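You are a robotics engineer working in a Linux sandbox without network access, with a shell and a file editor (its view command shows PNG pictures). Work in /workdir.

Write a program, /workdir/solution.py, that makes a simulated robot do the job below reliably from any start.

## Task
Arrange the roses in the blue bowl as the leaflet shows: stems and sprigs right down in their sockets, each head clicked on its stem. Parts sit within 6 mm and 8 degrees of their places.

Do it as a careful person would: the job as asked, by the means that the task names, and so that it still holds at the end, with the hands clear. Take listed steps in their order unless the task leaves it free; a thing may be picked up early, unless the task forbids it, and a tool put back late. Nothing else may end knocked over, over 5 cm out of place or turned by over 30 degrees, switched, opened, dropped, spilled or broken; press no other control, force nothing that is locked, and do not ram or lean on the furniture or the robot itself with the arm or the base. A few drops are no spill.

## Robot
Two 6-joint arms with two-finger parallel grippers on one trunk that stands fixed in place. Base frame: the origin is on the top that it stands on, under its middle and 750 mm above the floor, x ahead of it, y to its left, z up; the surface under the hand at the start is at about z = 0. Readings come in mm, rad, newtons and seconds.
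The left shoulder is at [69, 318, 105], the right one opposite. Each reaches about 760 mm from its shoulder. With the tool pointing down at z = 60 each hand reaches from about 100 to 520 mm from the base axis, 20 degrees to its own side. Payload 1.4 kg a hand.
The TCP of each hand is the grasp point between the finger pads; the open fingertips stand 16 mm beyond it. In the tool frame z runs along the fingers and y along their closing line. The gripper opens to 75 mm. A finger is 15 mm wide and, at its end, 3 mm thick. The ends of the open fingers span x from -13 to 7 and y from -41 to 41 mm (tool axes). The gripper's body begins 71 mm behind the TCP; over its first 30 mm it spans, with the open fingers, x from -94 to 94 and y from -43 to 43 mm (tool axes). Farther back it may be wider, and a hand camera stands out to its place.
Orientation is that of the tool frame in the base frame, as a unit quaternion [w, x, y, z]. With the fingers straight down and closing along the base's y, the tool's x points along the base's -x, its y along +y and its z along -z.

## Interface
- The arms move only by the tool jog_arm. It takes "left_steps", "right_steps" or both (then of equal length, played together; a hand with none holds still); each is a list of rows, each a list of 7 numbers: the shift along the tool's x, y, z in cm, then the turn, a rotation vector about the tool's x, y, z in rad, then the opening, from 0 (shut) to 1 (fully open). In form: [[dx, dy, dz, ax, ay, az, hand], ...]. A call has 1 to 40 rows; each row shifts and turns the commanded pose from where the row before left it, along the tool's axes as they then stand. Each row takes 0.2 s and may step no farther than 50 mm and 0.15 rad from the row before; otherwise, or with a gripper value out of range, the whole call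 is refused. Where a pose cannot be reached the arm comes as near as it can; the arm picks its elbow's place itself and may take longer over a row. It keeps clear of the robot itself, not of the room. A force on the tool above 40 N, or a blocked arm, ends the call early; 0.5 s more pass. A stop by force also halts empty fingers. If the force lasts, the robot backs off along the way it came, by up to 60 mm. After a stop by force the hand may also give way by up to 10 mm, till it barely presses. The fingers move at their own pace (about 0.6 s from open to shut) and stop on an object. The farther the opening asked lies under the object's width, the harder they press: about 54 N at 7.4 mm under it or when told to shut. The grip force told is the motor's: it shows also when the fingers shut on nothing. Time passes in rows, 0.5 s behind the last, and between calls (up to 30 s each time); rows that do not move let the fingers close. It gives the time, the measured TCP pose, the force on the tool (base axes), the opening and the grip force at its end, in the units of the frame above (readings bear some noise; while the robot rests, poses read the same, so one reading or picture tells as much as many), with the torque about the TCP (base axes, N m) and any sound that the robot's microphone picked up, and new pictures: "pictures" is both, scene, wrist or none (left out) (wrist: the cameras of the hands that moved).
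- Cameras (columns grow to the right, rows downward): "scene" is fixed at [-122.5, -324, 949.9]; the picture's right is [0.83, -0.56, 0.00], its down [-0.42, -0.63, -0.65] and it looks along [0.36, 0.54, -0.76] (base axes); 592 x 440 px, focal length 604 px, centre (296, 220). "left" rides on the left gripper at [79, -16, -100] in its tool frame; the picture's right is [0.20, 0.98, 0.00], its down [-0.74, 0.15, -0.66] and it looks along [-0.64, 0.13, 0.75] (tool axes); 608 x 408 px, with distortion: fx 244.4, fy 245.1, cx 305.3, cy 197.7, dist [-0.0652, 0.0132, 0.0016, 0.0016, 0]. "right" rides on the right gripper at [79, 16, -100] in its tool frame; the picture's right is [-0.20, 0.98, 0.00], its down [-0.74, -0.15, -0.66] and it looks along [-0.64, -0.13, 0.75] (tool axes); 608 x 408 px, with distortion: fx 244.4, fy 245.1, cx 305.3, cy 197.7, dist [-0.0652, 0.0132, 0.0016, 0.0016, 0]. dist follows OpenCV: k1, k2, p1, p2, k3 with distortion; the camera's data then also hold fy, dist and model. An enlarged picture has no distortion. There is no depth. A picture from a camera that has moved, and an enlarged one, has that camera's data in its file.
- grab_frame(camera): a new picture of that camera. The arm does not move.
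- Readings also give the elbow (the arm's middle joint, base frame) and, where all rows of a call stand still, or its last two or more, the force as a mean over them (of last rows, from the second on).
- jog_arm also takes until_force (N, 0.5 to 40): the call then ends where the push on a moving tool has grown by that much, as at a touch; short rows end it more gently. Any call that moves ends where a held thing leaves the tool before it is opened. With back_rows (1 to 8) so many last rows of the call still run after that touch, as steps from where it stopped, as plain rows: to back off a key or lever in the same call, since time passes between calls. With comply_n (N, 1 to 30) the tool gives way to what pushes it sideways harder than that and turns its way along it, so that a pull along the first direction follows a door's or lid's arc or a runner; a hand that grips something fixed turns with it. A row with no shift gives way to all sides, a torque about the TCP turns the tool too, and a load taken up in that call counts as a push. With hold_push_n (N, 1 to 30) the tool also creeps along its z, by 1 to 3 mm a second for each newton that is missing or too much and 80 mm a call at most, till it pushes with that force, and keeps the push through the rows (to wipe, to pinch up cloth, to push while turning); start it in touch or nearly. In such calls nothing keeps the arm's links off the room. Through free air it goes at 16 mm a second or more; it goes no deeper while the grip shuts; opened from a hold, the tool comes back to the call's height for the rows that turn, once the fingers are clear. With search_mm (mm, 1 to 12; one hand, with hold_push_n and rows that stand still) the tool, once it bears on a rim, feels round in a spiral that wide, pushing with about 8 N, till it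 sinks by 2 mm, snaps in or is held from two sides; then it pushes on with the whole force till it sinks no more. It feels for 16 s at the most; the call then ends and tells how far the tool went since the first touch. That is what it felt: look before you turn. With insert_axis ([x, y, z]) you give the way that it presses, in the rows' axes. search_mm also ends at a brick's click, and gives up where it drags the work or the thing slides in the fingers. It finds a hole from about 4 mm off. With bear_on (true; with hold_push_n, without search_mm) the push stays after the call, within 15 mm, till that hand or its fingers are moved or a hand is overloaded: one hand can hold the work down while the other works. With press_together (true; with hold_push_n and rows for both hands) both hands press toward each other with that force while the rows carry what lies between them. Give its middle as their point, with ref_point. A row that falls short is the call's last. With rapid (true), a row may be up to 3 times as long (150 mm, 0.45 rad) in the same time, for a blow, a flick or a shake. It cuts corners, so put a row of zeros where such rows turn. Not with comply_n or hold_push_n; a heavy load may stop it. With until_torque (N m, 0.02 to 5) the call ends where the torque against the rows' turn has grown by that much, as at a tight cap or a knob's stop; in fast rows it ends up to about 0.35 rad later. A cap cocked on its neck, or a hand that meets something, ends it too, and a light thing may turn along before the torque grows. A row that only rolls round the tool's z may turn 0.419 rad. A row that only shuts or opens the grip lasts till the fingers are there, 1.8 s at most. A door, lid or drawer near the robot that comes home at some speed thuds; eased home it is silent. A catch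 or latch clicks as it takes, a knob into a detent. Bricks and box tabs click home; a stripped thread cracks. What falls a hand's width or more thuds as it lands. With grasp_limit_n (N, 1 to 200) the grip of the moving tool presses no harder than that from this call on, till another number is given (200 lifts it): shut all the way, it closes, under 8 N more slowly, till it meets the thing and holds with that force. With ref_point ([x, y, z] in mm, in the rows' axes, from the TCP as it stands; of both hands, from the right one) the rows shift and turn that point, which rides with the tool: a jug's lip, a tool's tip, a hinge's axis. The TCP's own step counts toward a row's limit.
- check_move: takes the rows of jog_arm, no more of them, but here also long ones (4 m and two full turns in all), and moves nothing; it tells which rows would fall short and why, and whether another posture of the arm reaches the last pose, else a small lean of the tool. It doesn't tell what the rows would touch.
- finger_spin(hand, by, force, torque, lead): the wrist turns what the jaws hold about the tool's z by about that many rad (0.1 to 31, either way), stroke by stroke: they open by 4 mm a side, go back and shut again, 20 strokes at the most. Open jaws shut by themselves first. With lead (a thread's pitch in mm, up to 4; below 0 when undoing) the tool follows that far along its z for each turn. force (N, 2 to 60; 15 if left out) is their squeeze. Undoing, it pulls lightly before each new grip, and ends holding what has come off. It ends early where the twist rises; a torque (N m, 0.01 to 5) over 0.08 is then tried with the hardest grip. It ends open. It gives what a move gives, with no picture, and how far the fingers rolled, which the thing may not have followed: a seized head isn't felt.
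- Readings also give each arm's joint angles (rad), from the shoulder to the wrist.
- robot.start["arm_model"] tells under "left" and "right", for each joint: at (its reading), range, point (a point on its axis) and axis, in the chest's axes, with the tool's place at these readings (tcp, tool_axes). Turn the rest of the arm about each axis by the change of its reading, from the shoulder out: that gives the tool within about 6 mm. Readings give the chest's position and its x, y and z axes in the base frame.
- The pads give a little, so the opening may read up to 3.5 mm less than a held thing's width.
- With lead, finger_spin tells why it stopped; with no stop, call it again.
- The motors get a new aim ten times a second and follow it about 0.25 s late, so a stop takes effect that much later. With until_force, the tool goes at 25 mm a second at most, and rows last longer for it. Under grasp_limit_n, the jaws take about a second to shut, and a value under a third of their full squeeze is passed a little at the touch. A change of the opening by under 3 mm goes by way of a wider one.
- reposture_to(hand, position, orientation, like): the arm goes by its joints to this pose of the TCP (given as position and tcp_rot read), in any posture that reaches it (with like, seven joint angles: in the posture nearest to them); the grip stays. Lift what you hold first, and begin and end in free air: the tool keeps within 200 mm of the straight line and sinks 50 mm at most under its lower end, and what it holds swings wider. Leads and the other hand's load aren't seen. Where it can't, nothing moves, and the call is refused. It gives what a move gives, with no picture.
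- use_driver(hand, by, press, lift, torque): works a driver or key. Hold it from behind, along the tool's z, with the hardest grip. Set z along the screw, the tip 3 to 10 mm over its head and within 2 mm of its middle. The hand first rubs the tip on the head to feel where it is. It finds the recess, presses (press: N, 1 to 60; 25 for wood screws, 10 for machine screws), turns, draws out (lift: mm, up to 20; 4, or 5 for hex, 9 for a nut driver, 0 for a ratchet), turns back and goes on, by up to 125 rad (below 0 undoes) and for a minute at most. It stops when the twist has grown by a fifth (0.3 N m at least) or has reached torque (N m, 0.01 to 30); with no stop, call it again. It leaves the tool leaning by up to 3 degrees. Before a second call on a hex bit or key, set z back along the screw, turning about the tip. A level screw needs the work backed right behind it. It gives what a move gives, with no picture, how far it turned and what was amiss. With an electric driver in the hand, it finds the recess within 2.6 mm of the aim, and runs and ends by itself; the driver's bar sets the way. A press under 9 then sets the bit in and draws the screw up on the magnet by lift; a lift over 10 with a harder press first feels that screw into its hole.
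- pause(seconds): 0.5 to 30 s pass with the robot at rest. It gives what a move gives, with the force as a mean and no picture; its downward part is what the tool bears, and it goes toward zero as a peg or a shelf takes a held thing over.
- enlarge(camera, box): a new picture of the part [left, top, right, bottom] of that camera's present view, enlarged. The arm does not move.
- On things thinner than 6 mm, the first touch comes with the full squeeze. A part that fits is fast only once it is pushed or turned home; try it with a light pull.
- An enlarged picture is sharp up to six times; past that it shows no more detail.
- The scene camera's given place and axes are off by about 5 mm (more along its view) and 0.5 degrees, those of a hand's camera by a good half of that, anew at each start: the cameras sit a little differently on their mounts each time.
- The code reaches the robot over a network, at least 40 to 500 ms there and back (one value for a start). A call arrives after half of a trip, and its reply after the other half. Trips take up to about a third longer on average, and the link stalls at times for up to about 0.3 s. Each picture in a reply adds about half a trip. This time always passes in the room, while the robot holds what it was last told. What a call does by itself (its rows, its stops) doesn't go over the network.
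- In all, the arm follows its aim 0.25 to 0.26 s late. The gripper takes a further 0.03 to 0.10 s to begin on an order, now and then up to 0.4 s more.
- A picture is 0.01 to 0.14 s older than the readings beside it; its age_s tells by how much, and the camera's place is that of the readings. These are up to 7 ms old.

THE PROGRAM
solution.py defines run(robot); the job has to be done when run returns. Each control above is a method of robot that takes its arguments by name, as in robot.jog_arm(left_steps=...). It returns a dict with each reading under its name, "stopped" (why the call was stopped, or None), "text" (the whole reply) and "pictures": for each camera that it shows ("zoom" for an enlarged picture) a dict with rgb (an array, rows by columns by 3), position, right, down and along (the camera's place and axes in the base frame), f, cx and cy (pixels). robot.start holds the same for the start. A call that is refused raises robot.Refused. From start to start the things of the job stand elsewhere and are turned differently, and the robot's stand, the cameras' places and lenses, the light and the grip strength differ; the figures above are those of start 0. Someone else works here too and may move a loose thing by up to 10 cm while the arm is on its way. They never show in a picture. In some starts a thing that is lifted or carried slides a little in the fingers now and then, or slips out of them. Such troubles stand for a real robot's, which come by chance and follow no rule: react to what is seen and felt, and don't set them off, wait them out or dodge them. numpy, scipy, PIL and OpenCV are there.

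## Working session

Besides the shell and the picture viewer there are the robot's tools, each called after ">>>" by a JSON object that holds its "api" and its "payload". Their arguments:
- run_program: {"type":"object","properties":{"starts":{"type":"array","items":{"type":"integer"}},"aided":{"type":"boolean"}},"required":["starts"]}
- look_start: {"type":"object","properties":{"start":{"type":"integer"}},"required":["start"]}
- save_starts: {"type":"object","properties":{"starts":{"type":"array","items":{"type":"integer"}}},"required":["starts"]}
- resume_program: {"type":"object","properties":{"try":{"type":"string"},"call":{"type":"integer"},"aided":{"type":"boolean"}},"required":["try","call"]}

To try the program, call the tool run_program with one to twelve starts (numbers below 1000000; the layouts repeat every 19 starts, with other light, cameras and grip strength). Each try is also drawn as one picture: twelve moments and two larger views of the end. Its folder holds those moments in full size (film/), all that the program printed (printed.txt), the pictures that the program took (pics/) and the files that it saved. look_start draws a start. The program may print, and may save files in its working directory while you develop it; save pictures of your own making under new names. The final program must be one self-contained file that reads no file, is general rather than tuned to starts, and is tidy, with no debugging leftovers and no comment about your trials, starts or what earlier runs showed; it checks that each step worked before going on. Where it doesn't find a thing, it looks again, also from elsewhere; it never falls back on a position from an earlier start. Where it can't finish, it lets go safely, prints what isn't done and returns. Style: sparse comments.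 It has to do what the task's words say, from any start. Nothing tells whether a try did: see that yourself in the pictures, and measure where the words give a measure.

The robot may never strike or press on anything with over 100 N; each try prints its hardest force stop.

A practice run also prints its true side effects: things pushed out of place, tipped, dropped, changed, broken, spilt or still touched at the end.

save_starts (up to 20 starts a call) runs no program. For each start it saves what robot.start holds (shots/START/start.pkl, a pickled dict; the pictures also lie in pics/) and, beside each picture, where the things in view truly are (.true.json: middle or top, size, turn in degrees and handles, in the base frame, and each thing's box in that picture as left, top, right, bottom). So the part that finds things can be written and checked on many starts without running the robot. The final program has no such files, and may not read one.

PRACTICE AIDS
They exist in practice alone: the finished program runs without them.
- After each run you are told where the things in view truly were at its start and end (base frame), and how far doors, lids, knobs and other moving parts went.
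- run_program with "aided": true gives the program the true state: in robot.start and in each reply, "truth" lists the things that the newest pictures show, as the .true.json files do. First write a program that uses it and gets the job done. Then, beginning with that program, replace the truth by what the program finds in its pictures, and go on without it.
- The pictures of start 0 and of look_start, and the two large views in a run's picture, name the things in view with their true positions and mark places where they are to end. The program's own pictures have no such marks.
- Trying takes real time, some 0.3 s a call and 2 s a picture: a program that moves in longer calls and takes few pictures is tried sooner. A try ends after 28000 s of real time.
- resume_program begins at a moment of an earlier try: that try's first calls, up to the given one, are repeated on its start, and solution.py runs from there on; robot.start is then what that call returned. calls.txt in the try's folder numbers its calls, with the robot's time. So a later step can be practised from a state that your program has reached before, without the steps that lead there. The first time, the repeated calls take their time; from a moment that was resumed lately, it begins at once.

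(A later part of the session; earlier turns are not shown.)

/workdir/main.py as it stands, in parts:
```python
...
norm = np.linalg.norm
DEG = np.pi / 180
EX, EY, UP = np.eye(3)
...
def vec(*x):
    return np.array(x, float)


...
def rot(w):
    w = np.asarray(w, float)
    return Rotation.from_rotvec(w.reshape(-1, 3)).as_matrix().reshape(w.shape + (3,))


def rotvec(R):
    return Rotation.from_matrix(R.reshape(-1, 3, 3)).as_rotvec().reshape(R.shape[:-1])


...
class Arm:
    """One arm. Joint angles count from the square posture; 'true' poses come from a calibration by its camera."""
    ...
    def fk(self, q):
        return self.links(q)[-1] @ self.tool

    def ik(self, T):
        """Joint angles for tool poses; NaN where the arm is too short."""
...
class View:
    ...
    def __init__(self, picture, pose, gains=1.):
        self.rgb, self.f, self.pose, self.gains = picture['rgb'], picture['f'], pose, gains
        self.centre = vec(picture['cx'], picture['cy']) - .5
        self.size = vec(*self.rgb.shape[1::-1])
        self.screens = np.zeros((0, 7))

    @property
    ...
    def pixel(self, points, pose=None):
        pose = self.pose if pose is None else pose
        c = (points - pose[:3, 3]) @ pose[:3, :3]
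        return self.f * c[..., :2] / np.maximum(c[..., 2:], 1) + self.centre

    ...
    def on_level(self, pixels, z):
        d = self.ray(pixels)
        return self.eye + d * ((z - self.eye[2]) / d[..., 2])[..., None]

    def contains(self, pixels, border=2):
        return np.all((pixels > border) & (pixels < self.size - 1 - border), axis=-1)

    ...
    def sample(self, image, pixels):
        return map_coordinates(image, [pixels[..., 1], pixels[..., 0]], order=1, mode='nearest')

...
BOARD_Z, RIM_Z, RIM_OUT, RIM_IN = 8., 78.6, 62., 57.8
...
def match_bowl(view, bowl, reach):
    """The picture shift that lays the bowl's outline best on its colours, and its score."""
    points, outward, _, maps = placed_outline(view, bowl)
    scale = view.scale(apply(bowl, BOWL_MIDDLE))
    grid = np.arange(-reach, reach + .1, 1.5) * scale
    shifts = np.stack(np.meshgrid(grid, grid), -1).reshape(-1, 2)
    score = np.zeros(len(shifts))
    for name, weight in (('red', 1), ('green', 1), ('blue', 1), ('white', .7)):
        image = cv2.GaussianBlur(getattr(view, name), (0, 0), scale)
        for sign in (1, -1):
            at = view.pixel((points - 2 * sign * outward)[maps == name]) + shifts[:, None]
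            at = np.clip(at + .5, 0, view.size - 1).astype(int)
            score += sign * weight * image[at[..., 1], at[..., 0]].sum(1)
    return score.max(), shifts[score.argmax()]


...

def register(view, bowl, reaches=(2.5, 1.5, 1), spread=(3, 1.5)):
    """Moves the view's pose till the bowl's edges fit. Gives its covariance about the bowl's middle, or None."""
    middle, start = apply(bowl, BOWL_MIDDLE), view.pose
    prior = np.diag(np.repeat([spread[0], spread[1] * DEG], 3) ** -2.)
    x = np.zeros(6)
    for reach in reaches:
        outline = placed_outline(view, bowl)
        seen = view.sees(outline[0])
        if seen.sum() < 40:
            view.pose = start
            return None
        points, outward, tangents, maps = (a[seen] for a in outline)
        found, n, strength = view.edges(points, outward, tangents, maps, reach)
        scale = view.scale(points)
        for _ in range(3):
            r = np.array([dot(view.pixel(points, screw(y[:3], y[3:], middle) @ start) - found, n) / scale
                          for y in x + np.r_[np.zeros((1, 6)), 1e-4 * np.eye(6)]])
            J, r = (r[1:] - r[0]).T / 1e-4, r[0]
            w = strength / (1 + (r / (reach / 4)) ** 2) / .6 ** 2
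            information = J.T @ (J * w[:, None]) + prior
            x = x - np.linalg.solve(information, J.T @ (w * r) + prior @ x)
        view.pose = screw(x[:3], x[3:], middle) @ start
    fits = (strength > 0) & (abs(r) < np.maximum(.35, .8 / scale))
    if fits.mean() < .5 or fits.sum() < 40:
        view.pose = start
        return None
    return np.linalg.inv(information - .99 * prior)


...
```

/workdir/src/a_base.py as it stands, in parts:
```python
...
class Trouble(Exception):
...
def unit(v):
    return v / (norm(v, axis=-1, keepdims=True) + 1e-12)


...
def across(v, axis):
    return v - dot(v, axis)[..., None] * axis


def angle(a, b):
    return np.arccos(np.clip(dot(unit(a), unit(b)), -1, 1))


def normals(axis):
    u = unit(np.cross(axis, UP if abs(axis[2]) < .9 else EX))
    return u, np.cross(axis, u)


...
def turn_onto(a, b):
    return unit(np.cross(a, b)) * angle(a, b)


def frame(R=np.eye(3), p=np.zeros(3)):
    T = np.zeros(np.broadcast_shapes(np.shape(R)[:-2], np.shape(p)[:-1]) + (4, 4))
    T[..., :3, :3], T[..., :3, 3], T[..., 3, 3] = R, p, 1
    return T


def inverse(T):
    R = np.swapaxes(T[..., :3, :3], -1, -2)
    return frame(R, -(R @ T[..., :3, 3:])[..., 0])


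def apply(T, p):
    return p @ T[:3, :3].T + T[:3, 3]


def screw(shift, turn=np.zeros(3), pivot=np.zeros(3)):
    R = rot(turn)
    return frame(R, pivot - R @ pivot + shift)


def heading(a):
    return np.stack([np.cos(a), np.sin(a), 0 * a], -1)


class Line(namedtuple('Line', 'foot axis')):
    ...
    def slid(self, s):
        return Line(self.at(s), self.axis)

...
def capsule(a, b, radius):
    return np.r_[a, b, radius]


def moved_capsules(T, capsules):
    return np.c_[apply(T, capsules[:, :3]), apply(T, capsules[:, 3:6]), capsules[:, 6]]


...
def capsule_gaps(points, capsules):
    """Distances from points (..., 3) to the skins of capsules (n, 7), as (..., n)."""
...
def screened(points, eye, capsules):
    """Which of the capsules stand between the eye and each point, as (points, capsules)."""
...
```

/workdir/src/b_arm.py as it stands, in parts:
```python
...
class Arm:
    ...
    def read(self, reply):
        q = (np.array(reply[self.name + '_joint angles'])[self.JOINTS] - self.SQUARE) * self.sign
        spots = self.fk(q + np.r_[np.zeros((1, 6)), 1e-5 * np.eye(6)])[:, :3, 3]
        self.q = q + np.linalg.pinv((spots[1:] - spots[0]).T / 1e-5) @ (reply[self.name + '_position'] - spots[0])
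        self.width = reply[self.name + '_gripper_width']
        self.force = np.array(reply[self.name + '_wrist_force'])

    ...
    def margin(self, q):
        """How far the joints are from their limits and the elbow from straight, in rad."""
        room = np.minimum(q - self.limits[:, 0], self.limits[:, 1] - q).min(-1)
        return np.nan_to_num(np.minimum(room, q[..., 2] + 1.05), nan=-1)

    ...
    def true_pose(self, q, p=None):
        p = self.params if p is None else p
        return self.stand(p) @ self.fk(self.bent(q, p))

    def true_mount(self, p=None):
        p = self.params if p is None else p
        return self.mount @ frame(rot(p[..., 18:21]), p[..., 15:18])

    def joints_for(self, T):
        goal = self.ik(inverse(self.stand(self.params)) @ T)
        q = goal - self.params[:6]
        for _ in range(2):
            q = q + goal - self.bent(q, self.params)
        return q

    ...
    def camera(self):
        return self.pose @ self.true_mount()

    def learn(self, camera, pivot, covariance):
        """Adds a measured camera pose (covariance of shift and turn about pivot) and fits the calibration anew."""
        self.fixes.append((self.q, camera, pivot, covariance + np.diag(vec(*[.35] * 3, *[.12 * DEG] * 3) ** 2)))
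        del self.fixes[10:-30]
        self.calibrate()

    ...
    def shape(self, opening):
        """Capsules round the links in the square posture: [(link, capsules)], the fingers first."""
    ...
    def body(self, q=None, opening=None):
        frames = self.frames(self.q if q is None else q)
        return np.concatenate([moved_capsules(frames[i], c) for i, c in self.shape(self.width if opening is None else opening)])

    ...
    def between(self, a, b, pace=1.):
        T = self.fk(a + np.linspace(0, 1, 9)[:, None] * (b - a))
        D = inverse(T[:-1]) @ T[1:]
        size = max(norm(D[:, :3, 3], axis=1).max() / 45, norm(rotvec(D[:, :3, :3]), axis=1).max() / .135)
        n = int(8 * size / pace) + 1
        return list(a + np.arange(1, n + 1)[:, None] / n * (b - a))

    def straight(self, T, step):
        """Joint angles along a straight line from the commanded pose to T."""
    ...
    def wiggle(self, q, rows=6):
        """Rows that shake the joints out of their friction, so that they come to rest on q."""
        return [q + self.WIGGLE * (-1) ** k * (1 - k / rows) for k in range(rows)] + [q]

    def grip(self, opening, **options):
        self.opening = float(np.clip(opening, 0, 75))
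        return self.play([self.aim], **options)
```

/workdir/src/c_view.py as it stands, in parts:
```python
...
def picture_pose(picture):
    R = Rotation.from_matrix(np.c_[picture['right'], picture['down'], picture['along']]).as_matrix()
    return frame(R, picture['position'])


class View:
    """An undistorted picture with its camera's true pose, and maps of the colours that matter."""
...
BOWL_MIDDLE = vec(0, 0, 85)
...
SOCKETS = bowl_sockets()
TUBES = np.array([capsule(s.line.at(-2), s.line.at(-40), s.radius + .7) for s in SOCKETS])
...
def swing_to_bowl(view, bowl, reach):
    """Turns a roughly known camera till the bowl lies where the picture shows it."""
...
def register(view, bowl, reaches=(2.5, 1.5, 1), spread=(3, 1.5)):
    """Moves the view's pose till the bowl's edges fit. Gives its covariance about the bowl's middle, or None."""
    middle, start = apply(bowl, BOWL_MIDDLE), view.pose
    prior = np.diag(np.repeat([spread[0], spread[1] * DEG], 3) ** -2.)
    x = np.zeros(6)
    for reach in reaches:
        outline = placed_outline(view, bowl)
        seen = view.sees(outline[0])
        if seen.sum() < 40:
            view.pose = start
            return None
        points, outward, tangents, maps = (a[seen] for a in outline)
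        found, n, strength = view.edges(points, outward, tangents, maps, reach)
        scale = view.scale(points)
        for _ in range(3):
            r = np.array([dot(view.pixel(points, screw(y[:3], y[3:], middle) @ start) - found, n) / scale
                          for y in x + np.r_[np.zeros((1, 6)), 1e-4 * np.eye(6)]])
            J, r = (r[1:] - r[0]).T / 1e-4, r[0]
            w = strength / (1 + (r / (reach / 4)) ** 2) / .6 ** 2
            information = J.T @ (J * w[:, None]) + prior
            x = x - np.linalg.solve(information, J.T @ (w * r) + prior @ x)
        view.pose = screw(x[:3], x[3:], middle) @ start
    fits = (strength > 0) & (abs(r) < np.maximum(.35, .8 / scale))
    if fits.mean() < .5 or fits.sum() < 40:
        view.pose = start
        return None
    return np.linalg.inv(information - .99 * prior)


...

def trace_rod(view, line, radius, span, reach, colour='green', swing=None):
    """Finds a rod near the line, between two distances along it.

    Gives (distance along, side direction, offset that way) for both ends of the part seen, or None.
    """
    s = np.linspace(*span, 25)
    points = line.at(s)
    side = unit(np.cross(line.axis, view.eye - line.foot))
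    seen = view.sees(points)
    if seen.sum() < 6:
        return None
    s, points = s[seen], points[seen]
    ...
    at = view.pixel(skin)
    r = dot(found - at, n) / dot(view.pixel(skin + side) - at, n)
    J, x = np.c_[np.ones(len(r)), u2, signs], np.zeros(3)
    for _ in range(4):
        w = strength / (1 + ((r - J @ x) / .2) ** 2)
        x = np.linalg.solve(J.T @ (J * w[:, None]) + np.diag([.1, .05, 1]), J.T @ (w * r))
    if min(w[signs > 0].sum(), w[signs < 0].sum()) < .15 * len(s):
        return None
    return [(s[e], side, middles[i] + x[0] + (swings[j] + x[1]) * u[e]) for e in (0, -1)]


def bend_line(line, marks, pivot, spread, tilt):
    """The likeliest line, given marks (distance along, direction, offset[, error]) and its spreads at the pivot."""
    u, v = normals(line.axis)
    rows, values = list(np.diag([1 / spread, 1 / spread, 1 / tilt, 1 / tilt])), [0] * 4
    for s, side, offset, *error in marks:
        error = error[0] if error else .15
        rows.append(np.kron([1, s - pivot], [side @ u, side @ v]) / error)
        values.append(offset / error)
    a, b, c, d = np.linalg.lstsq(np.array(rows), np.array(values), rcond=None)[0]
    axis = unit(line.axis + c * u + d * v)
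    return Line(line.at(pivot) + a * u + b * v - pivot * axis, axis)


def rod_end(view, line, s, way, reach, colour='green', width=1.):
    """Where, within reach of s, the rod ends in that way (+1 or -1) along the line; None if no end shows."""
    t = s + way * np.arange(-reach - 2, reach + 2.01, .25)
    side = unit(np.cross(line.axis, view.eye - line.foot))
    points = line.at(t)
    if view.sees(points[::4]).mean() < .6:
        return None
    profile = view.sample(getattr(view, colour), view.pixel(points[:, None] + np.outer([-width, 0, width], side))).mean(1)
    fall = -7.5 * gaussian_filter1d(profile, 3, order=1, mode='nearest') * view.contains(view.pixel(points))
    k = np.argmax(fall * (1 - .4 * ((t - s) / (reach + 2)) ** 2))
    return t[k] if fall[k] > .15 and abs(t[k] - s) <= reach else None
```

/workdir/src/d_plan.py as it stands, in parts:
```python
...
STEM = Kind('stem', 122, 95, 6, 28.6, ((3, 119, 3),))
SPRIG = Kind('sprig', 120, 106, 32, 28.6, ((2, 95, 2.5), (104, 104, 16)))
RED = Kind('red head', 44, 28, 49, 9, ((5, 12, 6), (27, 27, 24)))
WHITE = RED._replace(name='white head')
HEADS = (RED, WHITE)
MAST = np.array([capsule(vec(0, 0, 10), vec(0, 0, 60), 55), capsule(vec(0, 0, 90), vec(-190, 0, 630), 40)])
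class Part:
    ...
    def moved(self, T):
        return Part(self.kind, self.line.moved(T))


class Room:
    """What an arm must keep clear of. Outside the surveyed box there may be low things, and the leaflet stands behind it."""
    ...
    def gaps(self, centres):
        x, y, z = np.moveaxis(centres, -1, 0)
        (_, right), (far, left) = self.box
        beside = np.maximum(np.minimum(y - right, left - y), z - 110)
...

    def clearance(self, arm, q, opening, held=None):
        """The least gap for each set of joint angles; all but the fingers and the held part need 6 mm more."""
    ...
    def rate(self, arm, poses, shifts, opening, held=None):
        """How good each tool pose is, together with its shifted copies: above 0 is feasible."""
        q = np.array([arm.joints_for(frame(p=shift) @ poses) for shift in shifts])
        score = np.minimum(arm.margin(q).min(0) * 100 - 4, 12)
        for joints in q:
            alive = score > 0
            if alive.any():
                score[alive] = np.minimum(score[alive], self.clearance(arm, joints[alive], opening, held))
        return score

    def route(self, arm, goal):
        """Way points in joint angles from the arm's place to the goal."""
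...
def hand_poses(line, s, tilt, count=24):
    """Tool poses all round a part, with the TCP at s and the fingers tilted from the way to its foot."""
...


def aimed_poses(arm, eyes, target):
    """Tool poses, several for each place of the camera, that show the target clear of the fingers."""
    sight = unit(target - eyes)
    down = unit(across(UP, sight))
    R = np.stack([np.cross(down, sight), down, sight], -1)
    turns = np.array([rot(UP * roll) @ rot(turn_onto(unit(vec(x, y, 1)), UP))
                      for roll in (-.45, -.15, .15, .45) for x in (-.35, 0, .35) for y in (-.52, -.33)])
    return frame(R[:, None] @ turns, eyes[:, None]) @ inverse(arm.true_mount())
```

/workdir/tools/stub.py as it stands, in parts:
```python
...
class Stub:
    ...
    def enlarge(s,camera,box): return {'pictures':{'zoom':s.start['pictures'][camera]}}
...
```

```bash
cd /workdir; python3 - <<'E'
s=open('src/d_plan.py').read()
i=s.index('def aimed_poses(')
s=s[:i]+'''def aimed_poses(arm, eyes, target):
    """Tool poses, many for each place of the camera, that show the target beside or between the fingers."""
    sight, lens = unit(target - eyes), inverse(arm.true_mount())
    down = unit(across(UP, sight))
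    spots = [vec(x, -.42, 1) for x in (-.6, -.3, 0, .3, .6)] + [vec(0, -.55, 1), lens[:3, 3], apply(lens, -20 * UP)]
    turns = np.array([rot(UP * roll) @ rot(turn_onto(spot, UP)) for roll in (-1.5, -1, -.6, -.2, .2, .6, 1, 1.5) for spot in spots])
    R = np.stack([np.cross(down, sight), down, sight], -1)
    return frame(R[:, None] @ turns, eyes[:, None]) @ lens


def viewpoint(arm, target, room, quality):
    """The joint angles from which the arm's camera has the best view of the target, and how good that is."""
    a, e, d = (g.ravel() for g in np.meshgrid(np.arange(0, 360, 10) * DEG, vec(-12, -3, 6, 15, 25, 37, 50, 65) * DEG, [230, 290, 350]))
    eyes = target + (heading(a) * np.cos(e)[:, None] + np.outer(np.sin(e), UP)) * d[:, None]
    eyes = eyes[(room.gaps(eyes) > 35) & (norm(eyes - arm.pivots[1], axis=1) < 580)]
    worth = quality(eyes)
    order = np.argsort(-worth)
    best = (-np.inf, None)
    for k in range(0, len(order), 24):
        batch = order[k:k + 24]
        if worth[batch[0]] <= best[0] + .1:
            break
        q = arm.joints_for(aimed_poses(arm, eyes[batch], target))
        score = worth[batch, None] + np.minimum(arm.margin(q) - .25, 0) - .04 * abs(q - arm.q).sum(-1)
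        score = np.where(arm.margin(q) > .06, score, -np.inf)
        rows, columns = np.indices(score.shape)[0, :, :6].ravel(), np.argsort(-score, axis=1)[:, :6].ravel()
        alive = score[rows, columns] > best[0]
        q, score = q[rows, columns][alive], score[rows, columns][alive]
        if len(q):
            gap = room.clearance(arm, q, 75)
            score = np.where(gap > 12, score + np.minimum(gap - 35, 0) / 60, -np.inf)
            if score.max() > best[0]:
                best = score.max(), q[score.argmax()]
    return best


def openness(eyes, points, blockers, greens):
    """For each eye, the share of the points that it sees, less a part for those with something green behind them."""
    eyes, points = (x.reshape(-1, 3) for x in np.broadcast_arrays(eyes[:, None], points))
    seen = ~screened(points, eyes, blockers).any(1)
    muddled = screened(points, 2 * points - eyes, greens).any(1)
    return seen * (1 - .5 * muddled)
'''
s=s.replace('''    eyes, points = (x.reshape(-1, 3) for x in np.broadcast_arrays(eyes[:, None], points))
''','''    count = len(eyes)
    eyes, points = (x.reshape(-1, 3) for x in np.broadcast_arrays(eyes[:, None], points))
''').replace("return seen * (1 - .5 * muddled)","return (seen * (1 - .5 * muddled)).reshape(count, -1).mean(1)")
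s=s.replace("arm.margin(q).min(0) * 100 - 4, 12)","arm.margin(q).min(0) * 100 - 4, 20)")
open('src/d_plan.py','w').write(s)

s=open('src/c_view.py').read()
i=s.index('def bend_line('); j=s.index('def rod_end(')
s=s[:i]+'''def bend_line(line, marks, pivot, spread, tilt, slide):
    """The likeliest line, given marks (distance along, direction, offset, error) and its spreads at the pivot."""
    u, v = normals(line.axis)
    rows, values = list(np.diag(1 / vec(spread, spread, tilt, tilt, slide))), [0] * 5
    for s, side, offset, error in marks:
        rows.append(np.r_[np.kron([1, s - pivot], [side @ u, side @ v]), side @ line.axis] / error)
        values.append(offset / error)
    a, b, c, d, e = np.linalg.lstsq(np.array(rows), np.array(values), rcond=None)[0]
    axis = unit(line.axis + c * u + d * v)
    return Line(line.at(pivot + e) + a * u + b * v - pivot * axis, axis)


def aligned(view, line, marks):
    """The line as this one view's marks would have it."""
    return bend_line(line, marks, np.mean([m[0] for m in marks]), 10, .1 if len(marks) > 1 else 1e-3, 1e-3)


def end_mark(view, line, seen, s, way, reach, radius, colour='green', width=1., error=.4):
    """A mark for the end at s of the rod that shows along the line 'seen'; radius is that of a flat end."""
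    sight = unit(line.at(s) - view.eye)
    overhang = way * radius * abs(sight @ line.axis) / norm(np.cross(sight, line.axis))
    t = rod_end(view, seen, s + overhang, way, reach, colour, width)
    if t is None:
        return []
    direction = unit(across(line.axis, sight))
    return [(s, direction, (seen.at(t - overhang) - line.at(s)) @ direction, error)]


'''+s[j:]
s=s.replace("return [(s[e], side, middles[i] + x[0] + (swings[j] + x[1]) * u[e]) for e in (0, -1)]","return [(s[e], side, middles[i] + x[0] + (swings[j] + x[1]) * u[e], .15) for e in (0, -1)]")
s=s.replace("""    Gives (distance along, side direction, offset that way) for both ends of the part seen, or None.""","""    Gives a mark (distance along, side direction, offset that way, error) for each end of the stretch seen, or none.""")
i=s.index('def trace_rod('); j=s.index('def bend_line(')
s=s[:i]+s[i:j].replace('return None','return []')+s[j:]
open('src/c_view.py','w').write(s)
E
cat > src/f_job.py <<'E'


# ---------------------------------------------------------------- the job

Plan = namedtuple('Plan', 'arm part slot pick opening tilt')
STEPS = ((STEM, (0, 1, 2)), (STEM, (3, 4, 5)), (SPRIG, (6, 7, 8)), (RED, (0, 1, 2)), (WHITE, (3, 4, 5)))
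RISE, HOVER = 60, 25


class Job:
    def __init__(self, robot):
        self.robot = robot
        self.arms = left, right = Arm(robot, 'left'), Arm(robot, 'right')
        left.mate, right.mate = right, left
        self.scene = picture_pose(robot.start['pictures']['scene'])
        self.loose, self.placed, self.holders = [], {}, []
        self.bowl = self.box = None
        self.floor = 165

    # -------- what stands where

    @property
    def middle(self):
        return apply(self.bowl, BOWL_MIDDLE)

    def socket(self, index):
        return SOCKETS[index].line.moved(self.bowl)

    def things(self, without=()):
        parts = [p.capsules() for p in self.loose + list(self.placed.values()) if p not in without]
        ring = apply(self.bowl, heading(np.arange(13) * np.pi / 6) * 48 + 66 * UP)
        bowl = [capsule(a, b, 15) for a, b in zip(ring, ring[1:])] + [capsule(self.middle - 60 * UP, self.middle - 58 * UP, 54)]
        return np.concatenate([bowl + self.holders, *parts])

    def room(self, arm, without=(), mate=True, floor=None):
        capsules = [self.things(without), moved_capsules(self.bowl, TUBES)]
        if mate:
            capsules.append(arm.mate.body() + np.r_[np.zeros(6), 8])
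        return Room(capsules, self.box, self.floor if floor is None else floor)

    # -------- moving

    def play(self, arm, path, **options):
        reply = arm.play(path, **options)
        if reply['stopped']:
            raise Trouble('the %s arm was stopped: %s' % (arm.name, reply['stopped']))
        return reply

    def travel(self, arm, goal, without=()):
        path, last = [], arm.aim
        for q in self.room(arm, without).route(arm, goal):
            path += arm.between(last, q, .6 if arm.held else .8) + [q]
            last = q
        self.play(arm, path)

    def settle(self, arm, T, tolerance=.6, step=12):
        """Goes straight to a pose and comes to rest on it."""
        goal = arm.joints_for(T)
        for _ in range(3):
            self.play(arm, arm.straight(T, step)[:-1] + arm.wiggle(goal))
            arm.aim = arm.q
            if norm(arm.pose[:3, 3] - T[:3, 3]) < tolerance:
                break
        LOG('settle', arm.name, _, arm.pose[:3, 3] - T[:3, 3])  #dev

    def park(self, arm):
        away = np.sign(arm.pivots[0, 1])
        self.travel(arm, vec(.35 * away if away < 0 else 1.1, -.45, .25, 1.2, 0, 0))

    def make_way(self, arm, joints):
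        """Sends the other arm off if it stands near these joint angles."""
        if Room([arm.mate.body()], self.box, -1000).clearance(arm, np.array(joints), 75, arm.held).min() < 30:
            self.park(arm.mate)

    # -------- looking

    def look(self, arm, point=None, radius=None, without=(), tag=''):
        """An enlarged picture round a point, or a whole one, from an arm's camera or else the scene camera."""
        name, pose = (arm.name, arm.camera) if arm else ('scene', self.scene)
        lens = self.robot.start['pictures'][name]
        size = vec(*lens['rgb'].shape[1::-1])
        at, half = size / 2, size / 2
        if point is not None:
            c = apply(inverse(pose), point)
            K = np.array([[lens['f'], 0, lens['cx']], [0, lens.get('fy', lens['f']), lens['cy']], [0, 0, 1]], float)
            half = size * np.clip(lens['f'] * radius / max(c[2], 1) / size[1], 1 / 12, 1 / 2)
            at = cv2.projectPoints(c[None], np.zeros(3), np.zeros(3), K, np.array(lens.get('dist', np.zeros(5)), float))[0].ravel()
            at = np.clip(at, half, size - half)
        view = View(self.robot.enlarge(camera=name, box=np.r_[at - half, at + half].tolist())['pictures']['zoom'], pose)
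        view.arm = arm
        parts = [p.capsules() for p in self.loose + list(self.placed.values()) if p not in without]
        parts += [a.held.moved(a.pose).capsules() for a in self.arms if a.held and a.held not in without]
        bodies = np.concatenate([MAST] + [a.body() for a in self.arms])
        bodies = bodies[capsule_gaps(view.eye, bodies) > 8]
        view.screens = np.concatenate([bodies, *parts])
        SAVE(self, view, tag)  #dev
        return view

    def fix(self, view, rough=0):
        """Registers a view on the bowl and calibrates its camera by that."""
        before = view.pose
        if rough:
            swing_to_bowl(view, self.bowl, rough)
        covariance = register(view, self.bowl, *(((4, 3, 2, 1.5, 1), (20, 8)) if rough else ((3, 2, 1),)))
        LOG('fix', view.arm and view.arm.name, covariance is not None, apply(view.pose @ inverse(before), self.middle) - self.middle)  #dev
        if covariance is None:
            view.pose = before
        elif view.arm:
            view.arm.learn(view.pose, self.middle, covariance)
        else:
            self.scene = view.pose
        return covariance is not None

    def face(self, arm, target, turn, elevation, distance):
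        """Brings the arm's camera to look at the target, turned by that much from the arm's own side."""
        own = rot(UP * turn * DEG) @ unit((arm.pivots[0] - target) * [1, 1, 0])
        wanted = target + distance * (own * np.cos(elevation * DEG) + UP * np.sin(elevation * DEG))
        _, q = viewpoint(arm, target, self.room(arm), lambda eyes: -norm(eyes - wanted, axis=1) / 150)
        if q is not None:
            self.travel(arm, q)
        return q is not None

    def calibrate(self):
        """Looks at the bowl from several sides with each hand. Gives the whole views taken there."""
        for arm in self.arms:
            self.play(arm, arm.between(arm.aim, arm.aim - vec(0, .4, 0, 0, 0, 0)))
        shots = []
        for arm in self.arms:
            for turn, elevation, distance in ((0, 50, 290), (35, 40, 290), (-35, 40, 290), (15, 60, 240), (-15, 30, 330)):
                if len(arm.fixes) < 3 and self.face(arm, self.middle, turn, elevation, distance):
                    known = len(arm.fixes)
                    if self.fix(self.look(arm, self.middle, (110, 80, 75)[known], tag='cal'), (45, 18, 9)[known]):
                        shots.append((self.look(arm, tag='wide'), arm.q))
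            if len(arm.fixes) < 2:
                raise Trouble('the %s camera does not find the bowl' % arm.name)
            self.face(arm, self.middle * [.5, .5, 0], 0, 55, 330)
            shots.append((self.look(arm, tag='wide'), arm.q))
            self.park(arm)
        for view, q in shots:
            view.pose = view.arm.true_pose(q) @ view.arm.true_mount()
        return [view for view, _ in shots]

    # -------- planning

    def seat(self, slot):
        """The line from where a part's foot enters its seat."""
        kind, index = slot
        return self.placed[STEM, index].line.slid(STEM.length) if kind in HEADS else self.socket(index)

    def picks(self, arm, part, tilt, room):
        poses = hand_poses(part.line, part.kind.grip, tilt * DEG)
        return poses, room.rate(arm, poses, [0 * UP, RISE / 2 * UP, RISE * UP], min(part.kind.width + 24, 75))

    def places(self, arm, slot, held, room):
        """Tool poses that hold the part right down on its seat, and how good they are."""
        kind, seat = slot[0], self.seat(slot)
        R = frame(np.c_[(*normals(held.axis), held.axis)], held.foot)
        turns = rot(np.outer(np.arange(36) * 10 * DEG, seat.axis)) @ np.c_[(*normals(seat.axis), seat.axis)]
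        poses = frame(turns, seat.at(-kind.depth)) @ inverse(R)
        score = room.rate(arm, poses, np.outer([0, 20, kind.depth + HOVER], seat.axis), kind.width + 10)
        good = score > 0
        if good.any():
            eyes = (frame(p=seat.axis * (kind.depth + 8)) @ poses[good] @ arm.true_mount())[:, :3, 3]
            score[good] *= .3 + .7 * self.openness(eyes, slot)
        return poses, score

    def openness(self, eyes, slot, extra=np.zeros((0, 7))):
        kind, index = slot
        points = self.seat(slot).at(vec(-22, -12, -2, 9, 13) if kind in HEADS else vec(3, 10, 20, 32, 45))
        parts = [p.capsules() for key, p in self.placed.items() if key != (STEM, index)]
        tubes = moved_capsules(self.bowl, np.delete(TUBES, index, 0))
        blockers = np.concatenate([tubes, extra, *parts]) + np.r_[np.zeros(6), 6]
        greens = np.concatenate([tubes[-3:], *parts, *[p.capsules() for p in self.loose]])
        return openness(eyes, points, blockers, greens[greens[:, 6] < 20] + np.r_[np.zeros(6), 5])

    def plan(self, part, slots):
        """The best arm, slot and grasp for a part, or None."""
        kind, best = part.kind, (1, None)
        liked = 35 if kind is STEM else 44
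        for arm in self.arms:
            around = self.room(arm, [part], mate=False)
            for tilt in (28, 36, 44, 52, 60):
                bias = 1 - abs(tilt - liked) / 50 - norm(arm.pivots[0] - self.middle) / 1500
                if 20 * bias <= best[0]:
                    continue
                poses, scores = self.picks(arm, part, tilt, around)
                pick = poses[scores.argmax()]
                for rank, slot in enumerate(slots):
                    if scores.max() * (bias - .2 * rank) > best[0]:
                        room = self.room(arm, [part, self.placed.get((STEM, slot[1]))], mate=False)
                        place = self.places(arm, slot, part.line.moved(inverse(pick)), room)[1].max()
                        score = min(scores.max(), place) * (bias - .2 * rank)
                        if score > best[0]:
                            best = score, Plan(arm, part, slot, pick, min(kind.width + 24, 75), tilt)
        LOG('plan', kind.name, part.line.foot, best[0], best[1] and (best[1].arm.name, best[1].slot[1], best[1].tilt))  #dev
        return best[1]

    # -------- picking

    def pick(self, plan):
        arm, part, kind = plan.arm, plan.part, plan.part.kind
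        above = screw(RISE * UP) @ plan.pick
        self.make_way(arm, arm.joints_for(np.array([plan.pick, above])))
        arm.opening = plan.opening
        self.travel(arm, arm.joints_for(above))
        view = self.look(arm, part.line.at(kind.length * .6), 45, [part], tag='pre')
        shift = sight_shift(view, part)
        LOG('pre', shift)  #dev
        if shift is None:
            raise Trouble('the %s is not where it was' % kind.name)
        part.line = part.line.moved(screw(shift))
        self.settle(arm, screw(shift) @ plan.pick, 1.5)
        arm.grip(0)
        LOG('grip', arm.width)  #dev
        self.loose.remove(part)
        if not kind.width * .6 < arm.width < kind.width + 5:
            raise Trouble('the fingers missed the %s' % kind.name)
        arm.held = Part(kind, part.line.moved(inverse(arm.pose)))
        self.play(arm, arm.straight(screw(RISE * UP) @ arm.true_pose(arm.aim), 10))

    # -------- placing

    def watch(self, arm, slot, pose):
        """Joint angles from which the other hand's camera sees the seat from the side, and how good that is."""
        kind, seat = slot[0], self.seat(slot)
        near = screw(seat.axis * (kind.depth + 8)) @ pose
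        bodies = [arm.body(arm.joints_for(screw(seat.axis * d) @ pose), kind.width + 10) for d in (0, kind.depth + HOVER + 15)]
        room = self.room(arm.mate, mate=False)
        room.capsules = np.concatenate([room.capsules, *bodies])
        own = unit(np.cross(seat.axis, (near @ arm.true_mount())[:3, 3] - seat.foot))
        hand = arm.body(arm.joints_for(near), kind.width) - np.r_[np.zeros(6), 4]

        def quality(eyes):
            sight = unit(eyes - seat.foot)
            apart = norm(np.cross(unit(np.cross(seat.axis, sight)), own), axis=1)
            level = 1 - np.clip(abs(sight @ seat.axis - (0 if kind in HEADS else .25)) - .2, 0, 1) * 2
            return 4 * self.openness(eyes, slot, hand) * np.minimum(apart / .85, 1) * np.maximum(level, 0)

        return viewpoint(arm.mate, seat.foot, room, quality)

    def stage(self, arm, slot):
        """Brings the held part over its seat, with the other hand watching."""
        kind, seat = slot[0], self.seat(slot)
        stem = self.placed.get((STEM, slot[1]))
        poses, scores = self.places(arm, slot, arm.held.line, self.room(arm, [stem], mate=False))
        best = (-np.inf, None, None)
        for k in np.argsort(-scores)[:5:2]:
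            if scores[k] > max(0, scores.max() / 2) and best[0] < 2.8:
                worth, q = self.watch(arm, slot, poses[k])
                LOG('watch', k, scores[k], worth, q)  #dev
                if worth > best[0]:
                    best = worth, q, poses[k]
        _, watcher, pose = best
        if watcher is None:
            raise Trouble('no way to hold the %s over its seat' % kind.name)
        hover = arm.joints_for(screw(seat.axis * (kind.depth + HOVER)) @ pose)
        if self.room(arm.mate).clearance(arm.mate, watcher[None], 75)[0] > 25:
            self.travel(arm.mate, watcher)
            self.travel(arm, hover)
        else:
            self.make_way(arm, [hover])
            self.travel(arm, hover)
            self.travel(arm.mate, watcher)

    def measure(self, arm, slot, first):
        """Finds the held part, and a head's stem, in the pictures of both hands."""
        kind, index = slot
        stem, seat = self.placed.get((STEM, index)), self.seat(slot)
        centre = seat.at(14 if kind in HEADS else 18)
        views = [self.look(a, centre, 48, [arm.held, stem], tag='aim') for a in (arm, arm.mate)]
        if kind not in HEADS:
            for view in views:
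                screens = view.screens
                view.screens = np.concatenate([screens, arm.held.moved(arm.pose).capsules() + np.r_[np.zeros(6), 2]])
                self.fix(view)
                view.screens = screens
        line = arm.held.line.moved(arm.pose)
        if kind in HEADS:
            top = fit_stem_top(views, stem.line)
            line = fit_head(views, line, kind, first)
            if top is None:
                raise Trouble('the top of the stem does not show')
            stem.line = top
        else:
            line = fit_rod(views, line, kind, first)
        if line is None:
            raise Trouble('the %s does not show in the hand' % kind.name)
        arm.held.line = line.moved(inverse(arm.pose))
        LOG('held', arm.held.line.at(kind.grip), arm.held.line.axis)  #dev
        return line

    def align(self, arm, slot):
        """Sets the held part's foot just over its seat."""
        kind = slot[0]
        for attempt in range(6):
            line = self.measure(arm, slot, attempt == 0)
            seat = self.seat(slot)
            miss, slant, height = seat.gap(line.foot), angle(line.axis, seat.axis), (line.foot - seat.foot) @ seat.axis
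            LOG('align', across(line.foot - seat.foot, seat.axis), 'slant %.1f height %.1f' % (slant / DEG, height))  #dev
            if miss < 1.2 and slant < 2.5 * DEG and height < 11 and attempt:
                return line
            self.settle(arm, screw(seat.at(7) - line.foot, turn_onto(line.axis, seat.axis), line.foot) @ arm.pose)
        raise Trouble('the %s does not come to lie over its seat' % kind.name)

    def push(self, arm, slot, depth, step):
        """Commands the held part's foot to that depth in its seat. Gives the reply and the depth reached."""
        seat = self.seat(slot)
        line = arm.held.line.moved(arm.true_pose(arm.aim))
        start = min((line.foot - seat.foot) @ seat.axis, 4)
        path, home = [], arm.aim
        for s in (start, -depth):
            T = screw(seat.at(s) - line.foot) @ arm.true_pose(home)
            path += arm.straight(T, step)
            arm.aim = path[-1]
        arm.aim = home
        reply = self.play(arm, path)
        reached = (seat.foot - arm.held.line.moved(arm.pose).foot) @ seat.axis
        LOG('push', depth, 'reached %.1f' % reached, across(arm.held.line.moved(arm.pose).foot - seat.foot, seat.axis), arm.force, arm.width, HEARD(reply))  #dev
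        return reply, reached

    def insert(self, arm, slot):
        kind = slot[0]
        if kind in HEADS:
            for depth in (6, 12, 18, 24, 30):
                reply, reached = self.push(arm, slot, depth, 2)
                if 'click' in reply['text']:
                    break
        else:
            self.push(arm, slot, 9, 2)
            self.push(arm, slot, kind.depth + 6, 4)

    def release(self, arm, slot):
        kind, seat = slot[0], self.seat(slot)
        self.play(arm, arm.straight(arm.pose, 5))
        arm.grip(arm.width + 11)
        arm.held = None
        self.placed[slot] = Part(kind, seat.slid(-kind.depth))
        self.play(arm, arm.straight(screw(seat.axis * (kind.length - kind.grip + 30)) @ arm.true_pose(arm.aim), 10))

    def check(self, arm, slot):
        part = self.placed[slot]
        stem = self.placed.get((STEM, slot[1]))
        views = [self.look(a, part.line.at(part.kind.length * .65), 62, [part, stem], tag='done') for a in (arm, arm.mate)]
        if part.kind is STEM:
            line = fit_stem_top(views, part.line)
            LOG('seated', line and line.at(122) - part.line.at(122))  #dev
            part.line = line or part.line

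    def place(self, plan):
        self.pick(plan)
        self.stage(plan.arm, plan.slot)
        self.align(plan.arm, plan.slot)
        self.insert(plan.arm, plan.slot)
        self.release(plan.arm, plan.slot)
        self.check(plan.arm, plan.slot)

    def work(self):
        self.find_bowl()
        self.take_stock(self.calibrate())
        for kind, indices in STEPS:
            for _ in indices:
                slots = [(kind, i) for i in indices if (kind, i) not in self.placed]
                slots.sort(key=lambda slot: -min(norm(self.seat(slot).foot - a.pivots[0]) for a in self.arms))
                parts = sorted((p for p in self.loose if p.kind is kind), key=lambda p: (not p.upright, norm(p.spot - self.middle)))
                plan = next(filter(None, (self.plan(p, slots) for p in parts)), None)
                if plan:
                    self.place(plan)
        for arm in self.arms:
            self.park(arm)

    def find_bowl(self):
        self.bowl = find_bowl(self.look(None, tag='scene0') if False else View(self.robot.start['pictures']['scene'], self.scene), lambda p: self.look_scene(p))
        self.box = self.middle[:2] + [[-400, -230], [200, 210]]
E
cat > src/e_find.py <<'E'


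# ---------------------------------------------------------------- measuring parts

def fit_rod(views, line, kind, rough):
    """The line of a stem or sprig held over a socket, or None unless both views show it."""
    marks, radius = [], kind.shape[0][2] if kind is STEM else 2.25
    for view in views:
        found = trace_rod(view, line, radius, (5, 60), 9 if rough else 4)
        if not found:
            return None
        marks += found + end_mark(view, line, aligned(view, line, found), 0, -1, 10 if rough else 5, radius)
    LOG('rod', [(round(m[0]), round(m[2], 2)) for m in marks])  #dev
    return bend_line(line, marks, kind.grip, 3, .06, 3)


def fit_stem_top(views, line):
    """The line of a stem in its socket, from views of its upper end."""
    marks = []
    for view in views:
        found = trace_rod(view, line, 3, (78, 111), 6, swing=.08)
        if found:
            marks += found + end_mark(view, line, aligned(view, line, found), STEM.length, 1, 3, 0, width=.5)
        else:
            return None
    LOG('top', [(round(m[0]), round(m[2], 2)) for m in marks])  #dev
    return bend_line(line, marks, 10, 1.5, .04, 1)


def fit_head(views, line, kind, rough):
    marks = []
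    for view in views:
        found = trace_rod(view, line, 5.5, (1, 7), 7 if rough else 3, swing=.1)
        if not found:
            return None
        found = [(4, found[0][1], (found[0][2] + found[1][2]) / 2, .2)]
        marks += found + end_mark(view, line, aligned(view, line, found), 0, -1, 6, 5.5, width=1.5)
    LOG('neck', [(round(m[0]), round(m[2], 2)) for m in marks])  #dev
    return bend_line(line, marks, kind.grip, 2, .03, 3)


def sight_shift(view, part):
    if part.kind in HEADS:
        return np.zeros(3)
    found = trace_rod(view, part.line, 3 if part.kind is STEM else 2.25, (40, 110 if part.kind is STEM else 80), 8, swing=.08)
    if not found:
        return None
    return aligned(view, part.line, found).at(part.kind.grip) - part.spot
E
grep -n "def \|^class " vis.py | head -40
```

```text
4:class View:
5:    def __init__(s,p):
15:    def pos(s): return s.T[:3,3]
16:    def px(s,P,Tc=None):
19:    def depth(s,P): return (A(P,float)-s.pos)@s.T[:3,2]
20:    def ray(s,uv):
23:    def at(s,name,uv): return map_coordinates(s.ch[name],[uv[...,1],uv[...,0]],order=1,mode='nearest')
24:    def inside(s,uv,m=2): return (uv[...,0]>m)&(uv[...,1]>m)&(uv[...,0]<s.w-1-m)&(uv[...,1]<s.h-1-m)
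25:def perp(a):
28:def sockets(G):
35:def blocked(P,eye,rods,own=None):
43:def contour(G,eye):
46:    def add(p,n,c,o): P.append(p);N.append(np.broadcast_to(n,p.shape));C.extend([c]*len(p));O.extend([o]*len(p))
57:def visible(G,eye,P,N,C,O):
69:def edges(v,P,N,C,reach):
72:def tangent_normals(v,G):
```

```bash
cd /workdir; ls src; python3 - <<'E'
s=open('src/f_job.py').read()
i=s.index('    def find_bowl(self):')
s=s[:i]+'''    def find_bowl(self):
        """Finds the bowl in the scene camera's picture; that sets the frame all else is measured in."""
        for spot in blue_spots(self.look(None)):
            view = self.look(None, spot, 100, tag='bowl')
            bowl = place_bowl(view, spot)
            if register(view, bowl, (4, 3, 2, 1.5, 1), (4, 1)) is not None:
                shift = view.eye - self.scene[:3, 3]
                self.bowl, self.scene = bowl, view.pose
                self.box = self.middle[:2] + [[-400, -230], [200, 210]]
                LOG('bowl', bowl[:3, 3], rotvec(bowl[:3, :3]) / DEG, shift)  #dev
                return
        raise Trouble('the bowl is not to be seen')

    def take_stock(self, views):
        self.loose = TRUE_PARTS(self)
        self.holders = [capsule(p.line.foot, p.line.at(15), 9) for p in self.loose if p.kind not in HEADS and p.upright]
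        spots = np.array([p.line.foot[:2] for p in self.loose] + [self.middle[:2]])
        self.box = np.array([spots.min(0) - 120, spots.max(0) + [40, 60]])
        self.floor = BOARD_Z
'''
s=s.replace("self.take_stock(self.calibrate())","self.take_stock(self.calibrate() + [self.look(None, self.middle, 260, tag='wide')])")
open('src/f_job.py','w').write(s)
s=open('src/c_view.py').read()
s=s.replace('''def register(view,''','''def blue_spots(view):
    """Places on the table that may be the bowl's middle, the bluest first."""
    x, y = np.meshgrid(np.arange(100, 620, 4.), np.arange(-450, 500, 4.))
    grid = np.stack([x, y, np.full(x.shape, 65.)], -1)
    pixels = view.pixel(grid)
    blue = (view.sample(view.blue, pixels) > .6) * view.contains(pixels).astype(np.float32)
    score = cv2.GaussianBlur(blue, (0, 0), 11)
    peaks = (score == maximum_filter(score, 15)) & (score > .04)
    return grid[peaks][np.argsort(-score[peaks])[:4]] + 20 * UP


def place_bowl(view, spot):
    """The upright pose near a spot in which the bowl best matches the view."""
    bowl = frame(p=spot * [1, 1, 0])
    for reach, turns in ((36, range(0, 120, 12)), (6, range(-8, 9, 2))):
        tries = [bowl @ frame(rot(UP * turn * DEG)) for turn in turns]
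        (_, shift), bowl = max(((match_bowl(view, b, reach), b) for b in tries), key=lambda t: t[0][0])
        middle = apply(bowl, BOWL_MIDDLE)
        bowl = screw(view.on_level(view.pixel(middle) + shift, middle[2]) - middle) @ bowl
    return bowl


def register(view,''')
s=s.replace('''    grid = np.arange(-reach, reach + .1, 1.5) * scale
    shifts = np.stack(np.meshgrid(grid, grid), -1).reshape(-1, 2)
    score = np.zeros(len(shifts))
    for name, weight in (('red', 1), ('green', 1), ('blue', 1), ('white', .7)):
        image = cv2.GaussianBlur(getattr(view, name), (0, 0), scale)
        for sign in (1, -1):
            at = view.pixel((points - 2 * sign * outward)[maps == name]) + shifts[:, None]
            at = np.clip(at + .5, 0, view.size - 1).astype(int)
            score += sign * weight * image[at[..., 1], at[..., 0]].sum(1)
    return score.max(), shifts[score.argmax()]
''','''    shrink = min(1, .8 / scale)
    n = int(reach * scale * shrink) + 1
    score = np.zeros((2 * n + 1, 2 * n + 1), np.float32)
    for name, weight in (('red', 1), ('green', 1), ('blue', 1), ('white', .7)):
        image = np.pad(cv2.resize(getattr(view, name), None, fx=shrink, fy=shrink, interpolation=cv2.INTER_AREA), 2 * n, 'edge')
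        image = cv2.GaussianBlur(image, (0, 0), .8)
        for sign in (1, -1):
            at = (view.pixel((points - 2 * sign * outward)[maps == name]) + .5) * shrink + n
            for x, y in np.clip(at, 0, vec(*image.shape[::-1]) - 2 * n - 1).astype(int):
                score += sign * weight * image[y:y + 2 * n + 1, x:x + 2 * n + 1]
    return score.max(), (vec(*np.unravel_index(score.argmax(), score.shape)[::-1]) - n) / shrink
''')
s=s.replace("""        self.screens = np.zeros((0, 7))
""","""        self.screens, self.arm = MAST, None
""")
open('src/c_view.py','w').write(s)
E
cat > build.sh <<'E'
#!/bin/sh
cd /workdir; cat src/[a-z]_*.py > main.py; grep -v '#dev$' main.py > final.py
E
cat > harness.py <<'E'
"""development wrapper: logging, saved views, truth"""
import main, pickle, time, traceback, json, cv2, os
from main import *
np.set_printoptions(precision=2,suppress=True,linewidth=200)
S=type('S',(),{})(); S.n=0; S.clock=0; S.views=[]
def LOG(*a):
    print('[%d %.0fs cpu%.0f]'%(S.n,S.clock,time.process_time()),*['%.2f'%x if isinstance(x,(float,np.floating)) else x for x in a],file=S.f,flush=True)
def SAVE(job,view,tag):
    k=len(S.views); name='%03d_%s_%s'%(k,tag,view.arm.name[0] if view.arm else 's')
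    S.views.append(dict(name=name,view=view,call=S.n,bowl=job.bowl,held=[a.held and a.held.moved(a.pose) for a in job.arms],placed={(k[0].name,k[1]):Part(p.kind,p.line) for k,p in job.placed.items()},loose=[Part(p.kind,p.line) for p in job.loose],tools=[a.pose for a in job.arms]))
    cv2.imwrite('v/'+name+'.png',view.rgb[...,::-1]); flush(2)
def flush(keep=0):
    with open('views.pkl','ab') as f:
        for d in S.views[:len(S.views)-keep]:
            if 'view' in d and (keep==0 or 'wide' not in d['name'] or len(S.views)-int(d['name'][:3])>24):
                v=d.pop('view'); d.update(f=v.f,centre=v.centre,pose=v.pose,screens=v.screens,gains=v.gains); pickle.dump(d,f)
def HEARD(r):
    return [l for l in r['text'].split('\n') if l.split(':')[0] not in S.keys and 'allow' not in l]+[k for k in r if k not in S.keys and 'allow' not in k]
def TRUE_PARTS(job):
    T=S.truth; st=[t['centre'] for t in T if t['name']=='rose stem']; B=vec(min(x[0] for x in st)+75,st[0][1]-155,0); out=[]
    for t in T:
        k={'rose stem':STEM,'green sprig':SPRIG,'red rose head':RED,'white rose head':WHITE}.get(t['name'])
        if k and t['tilt']<10: out.append(Part(k,Line(apply(job.bowl@frame(rot(-UP*np.round(rotvec(job.bowl[:3,:3])[2]/(120*DEG))*120*DEG)),vec(*t['centre'])-UP*k.length/2-B),UP)))
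    return out
main.LOG,main.SAVE,main.HEARD,main.TRUE_PARTS=LOG,SAVE,HEARD,TRUE_PARTS
class Spy:
    def __init__(s,r): s.r=r; s.start=r.start; s.Refused=r.Refused
    def __getattr__(s,name):
        def call(**k):
            S.n+=1; r=getattr(s.r,name)(**k); S.clock=r.get('clock',S.clock)
            if name=='jog_arm' and (r['stopped'] or HEARD(r)): LOG('  reply',r['stopped'],HEARD(r))
            return r
        return call
def wrap(robot,fn):
    os.makedirs('v',exist_ok=True); S.f=open('out.txt','w'); S.truth=robot.start.get('truth'); S.keys=set(robot.start)
    try: fn(Spy(robot))
    except Exception: LOG(traceback.format_exc()); print(traceback.format_exc()[-300:])
    finally: flush()
E
cat > solution.py <<'E'
import sys
sys.path.insert(0,'/workdir')
import harness, main
def run(robot):
    harness.wrap(robot, lambda r: main.Job(r).work())
E
cat > tools/stub.py <<'E'
import sys,os,shutil; sys.path.insert(0,'/workdir'); shutil.rmtree('/tmp/dry',True); os.makedirs('/tmp/dry'); os.chdir('/tmp/dry')
import pickle,json,runpy,numpy as np,main as M,harness as H
class Stub:
    class Refused(Exception): pass
    def __init__(s,n):
        s.start=pickle.load(open(f'/workdir/shots/{n}/start.pkl','rb')); s.start['truth']=json.load(open(f'/workdir/shots/{n}/pics/000_scene.true.json'))['things']
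        s.a={h:M.Arm(s,h) for h in('left','right')}; s.T={h:a.fk(a.q) for h,a in s.a.items()}; s.r=dict(s.start); s.r['text']='click'; s.start['click']=0
    def jog_arm(s,**k):
        for h,a in s.a.items():
            for row in k.get(h+'_steps',[]):
                row=np.array(row); assert M.norm(row[:3])<=5 and M.norm(row[3:6])<=.15,row; s.T[h]=s.T[h]@M.frame(M.rot(row[3:6]),row[:3]*10); s.r[h+'_gripper_width']=row[6]*75 if row[6] else s.w; s.r['clock']+=.2
            q=np.zeros(7); q[a.JOINTS]=a.ik(s.T[h])*a.sign+a.SQUARE; s.r[h+'_joint angles']=q; s.r[h+'_position']=s.T[h][:3,3]
        s.r['clock']+=.7
        return dict(s.r)
    def enlarge(s,camera,box): return {'pictures':{'zoom':s.start['pictures'][camera]}}
st=Stub(int(sys.argv[1]))
def fix(self,view,rough=0):
    if view.arm: view.arm.fixes.append(0)
    return True
M.Job.fix=fix
M.fit_rod=lambda v,l,*a:l; M.fit_head=lambda v,l,*a:l; M.fit_stem_top=lambda v,l,*a:l; M.sight_shift=lambda *a:np.zeros(3); M.SAVE=lambda *a:0
pick=M.Job.pick
def pk(self,plan): st.w=plan.part.kind.width; return pick(self,plan)
M.Job.pick=pk
runpy.run_path('/workdir/solution.py')['run'](st)
E
./build.sh; time python3 tools/stub.py 0; grep -v "settle\|push\|align\|held\|seated\|pre \|grip" /tmp/dry/out.txt | tail -50
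```

```text
a_base.py
b_arm.py
c_view.py
d_plan.py
e_find.py
f_job.py
~~^^^^^^^^^^^^^^^^^^^^^^^^
    raise LinAlgError("SVD did not converge")
numpy.linalg.LinAlgError: SVD did not converge

[49 68s cpu3] plan stem [344.89 360.6    8.  ] 15.95 ('left', 2, 36)
[55 82s cpu3] watch 29 20.00 3.78 [ 1.47  0.53 -0.11  0.62  0.84  0.95]
[69 105s cpu4] plan stem [240.89 360.6    8.  ] 15.95 ('left', 1, 36)
[75 123s cpu5] watch 0 20.00 3.90 [ 0.97 -0.04  0.03  0.82 -0.   -0.05]
[89 142s cpu5] plan stem [396.89 360.6    8.  ] 11.95 ('left', 3, 36)
[95 155s cpu5] watch 12 20.00 3.86 [ 0.85  0.43 -0.76  1.22 -0.37  0.09]
[109 172s cpu5] plan stem [448.89 360.6    8.  ] 10.16 ('left', 5, 44)
[115 188s cpu5] watch 21 15.92 3.30 [1.33 0.15 0.31 0.51 0.36 0.58]
[129 212s cpu6] plan stem [500.89 360.6    8.  ] 15.95 ('left', 4, 36)
[135 228s cpu6] watch 26 20.00 3.57 [ 0.87  0.35 -0.36  0.7  -0.55 -1.45]
[149 253s cpu7] plan sprig [420.89 125.6    8.  ] 10.20 ('right', 7, 28)
[149 253s cpu7] Traceback (most recent call last):
  File "/workdir/harness.py", line 36, in wrap
    try: fn(Spy(robot))
         ~~^^^^^^^^^^^^
  File "/workdir/solution.py", line 5, in <lambda>
    harness.wrap(robot, lambda r: main.Job(r).work())
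                                  ~~~~~~~~~~~~~~~~^^
  File "/workdir/main.py", line 1225, in work
    self.place(plan)
    ~~~~~~~~~~^^^^^^
  File "/workdir/main.py", line 1208, in place
    self.pick(plan)
    ~~~~~~~~~^^^^^^
  File "/workdir/tools/stub.py", line 23, in pk
    def pk(self,plan): st.w=plan.part.kind.width; return pick(self,plan)
                                                         ~~~~^^^^^^^^^^^
  File "/workdir/main.py", line 1063, in pick
    self.travel(arm, arm.joints_for(above))
    ~~~~~~~~~~~^^^^^^^^^^^^^^^^^^^^^^^^^^^^
  File "/workdir/main.py", line 909, in travel
    for q in self.room(arm, without).route(arm, goal):
             ~~~~~~~~~~~~~~~~~~~~~~~~~~~~~^^^^^^^^^^^
  File "/workdir/main.py", line 749, in route
    path = np.concatenate([arm.between(a, b, pace) for a, b in zip(way, way[1:])])
                           ~~~~~~~~~~~^^^^^^^^^^^^
  File "/workdir/main.py", line 310, in between
    size = max(norm(D[:, :3, 3], axis=1).max() / 45, norm(rotvec(D[:, :3, :3]), axis=1).max() / .135)
                                                          ~~~~~~^^^^^^^^^^^^^^
  File "/workdir/main.py", line 57, in rotvec
    return Rotation.from_matrix(R.reshape(-1, 3, 3)).as_rotvec().reshape(R.shape[:-1])
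           ~~~~~~~~~~~~~~~~~~~~^^^^^^^^^^^^^^^^^^^^^
  File "scipy/spatial/transform/_rotation.pyx", line 1159, in scipy.spatial.transform._rotation.Rotation.from_matrix
    u, s, vh = gufunc(a, signature=signature)
               ~~~~~~^^^^^^^^^^^^^^^^^^^^^^^^
    raise LinAlgError("SVD did not converge")
numpy.linalg.LinAlgError: SVD did not converge
numpy/linalg/_linalg.py:2431: RuntimeWarning: invalid value encountered in det
  r = _umath_linalg.det(a, signature=signature)

real	0m6.818s
user	0m6.362s
sys	0m0.465s
```

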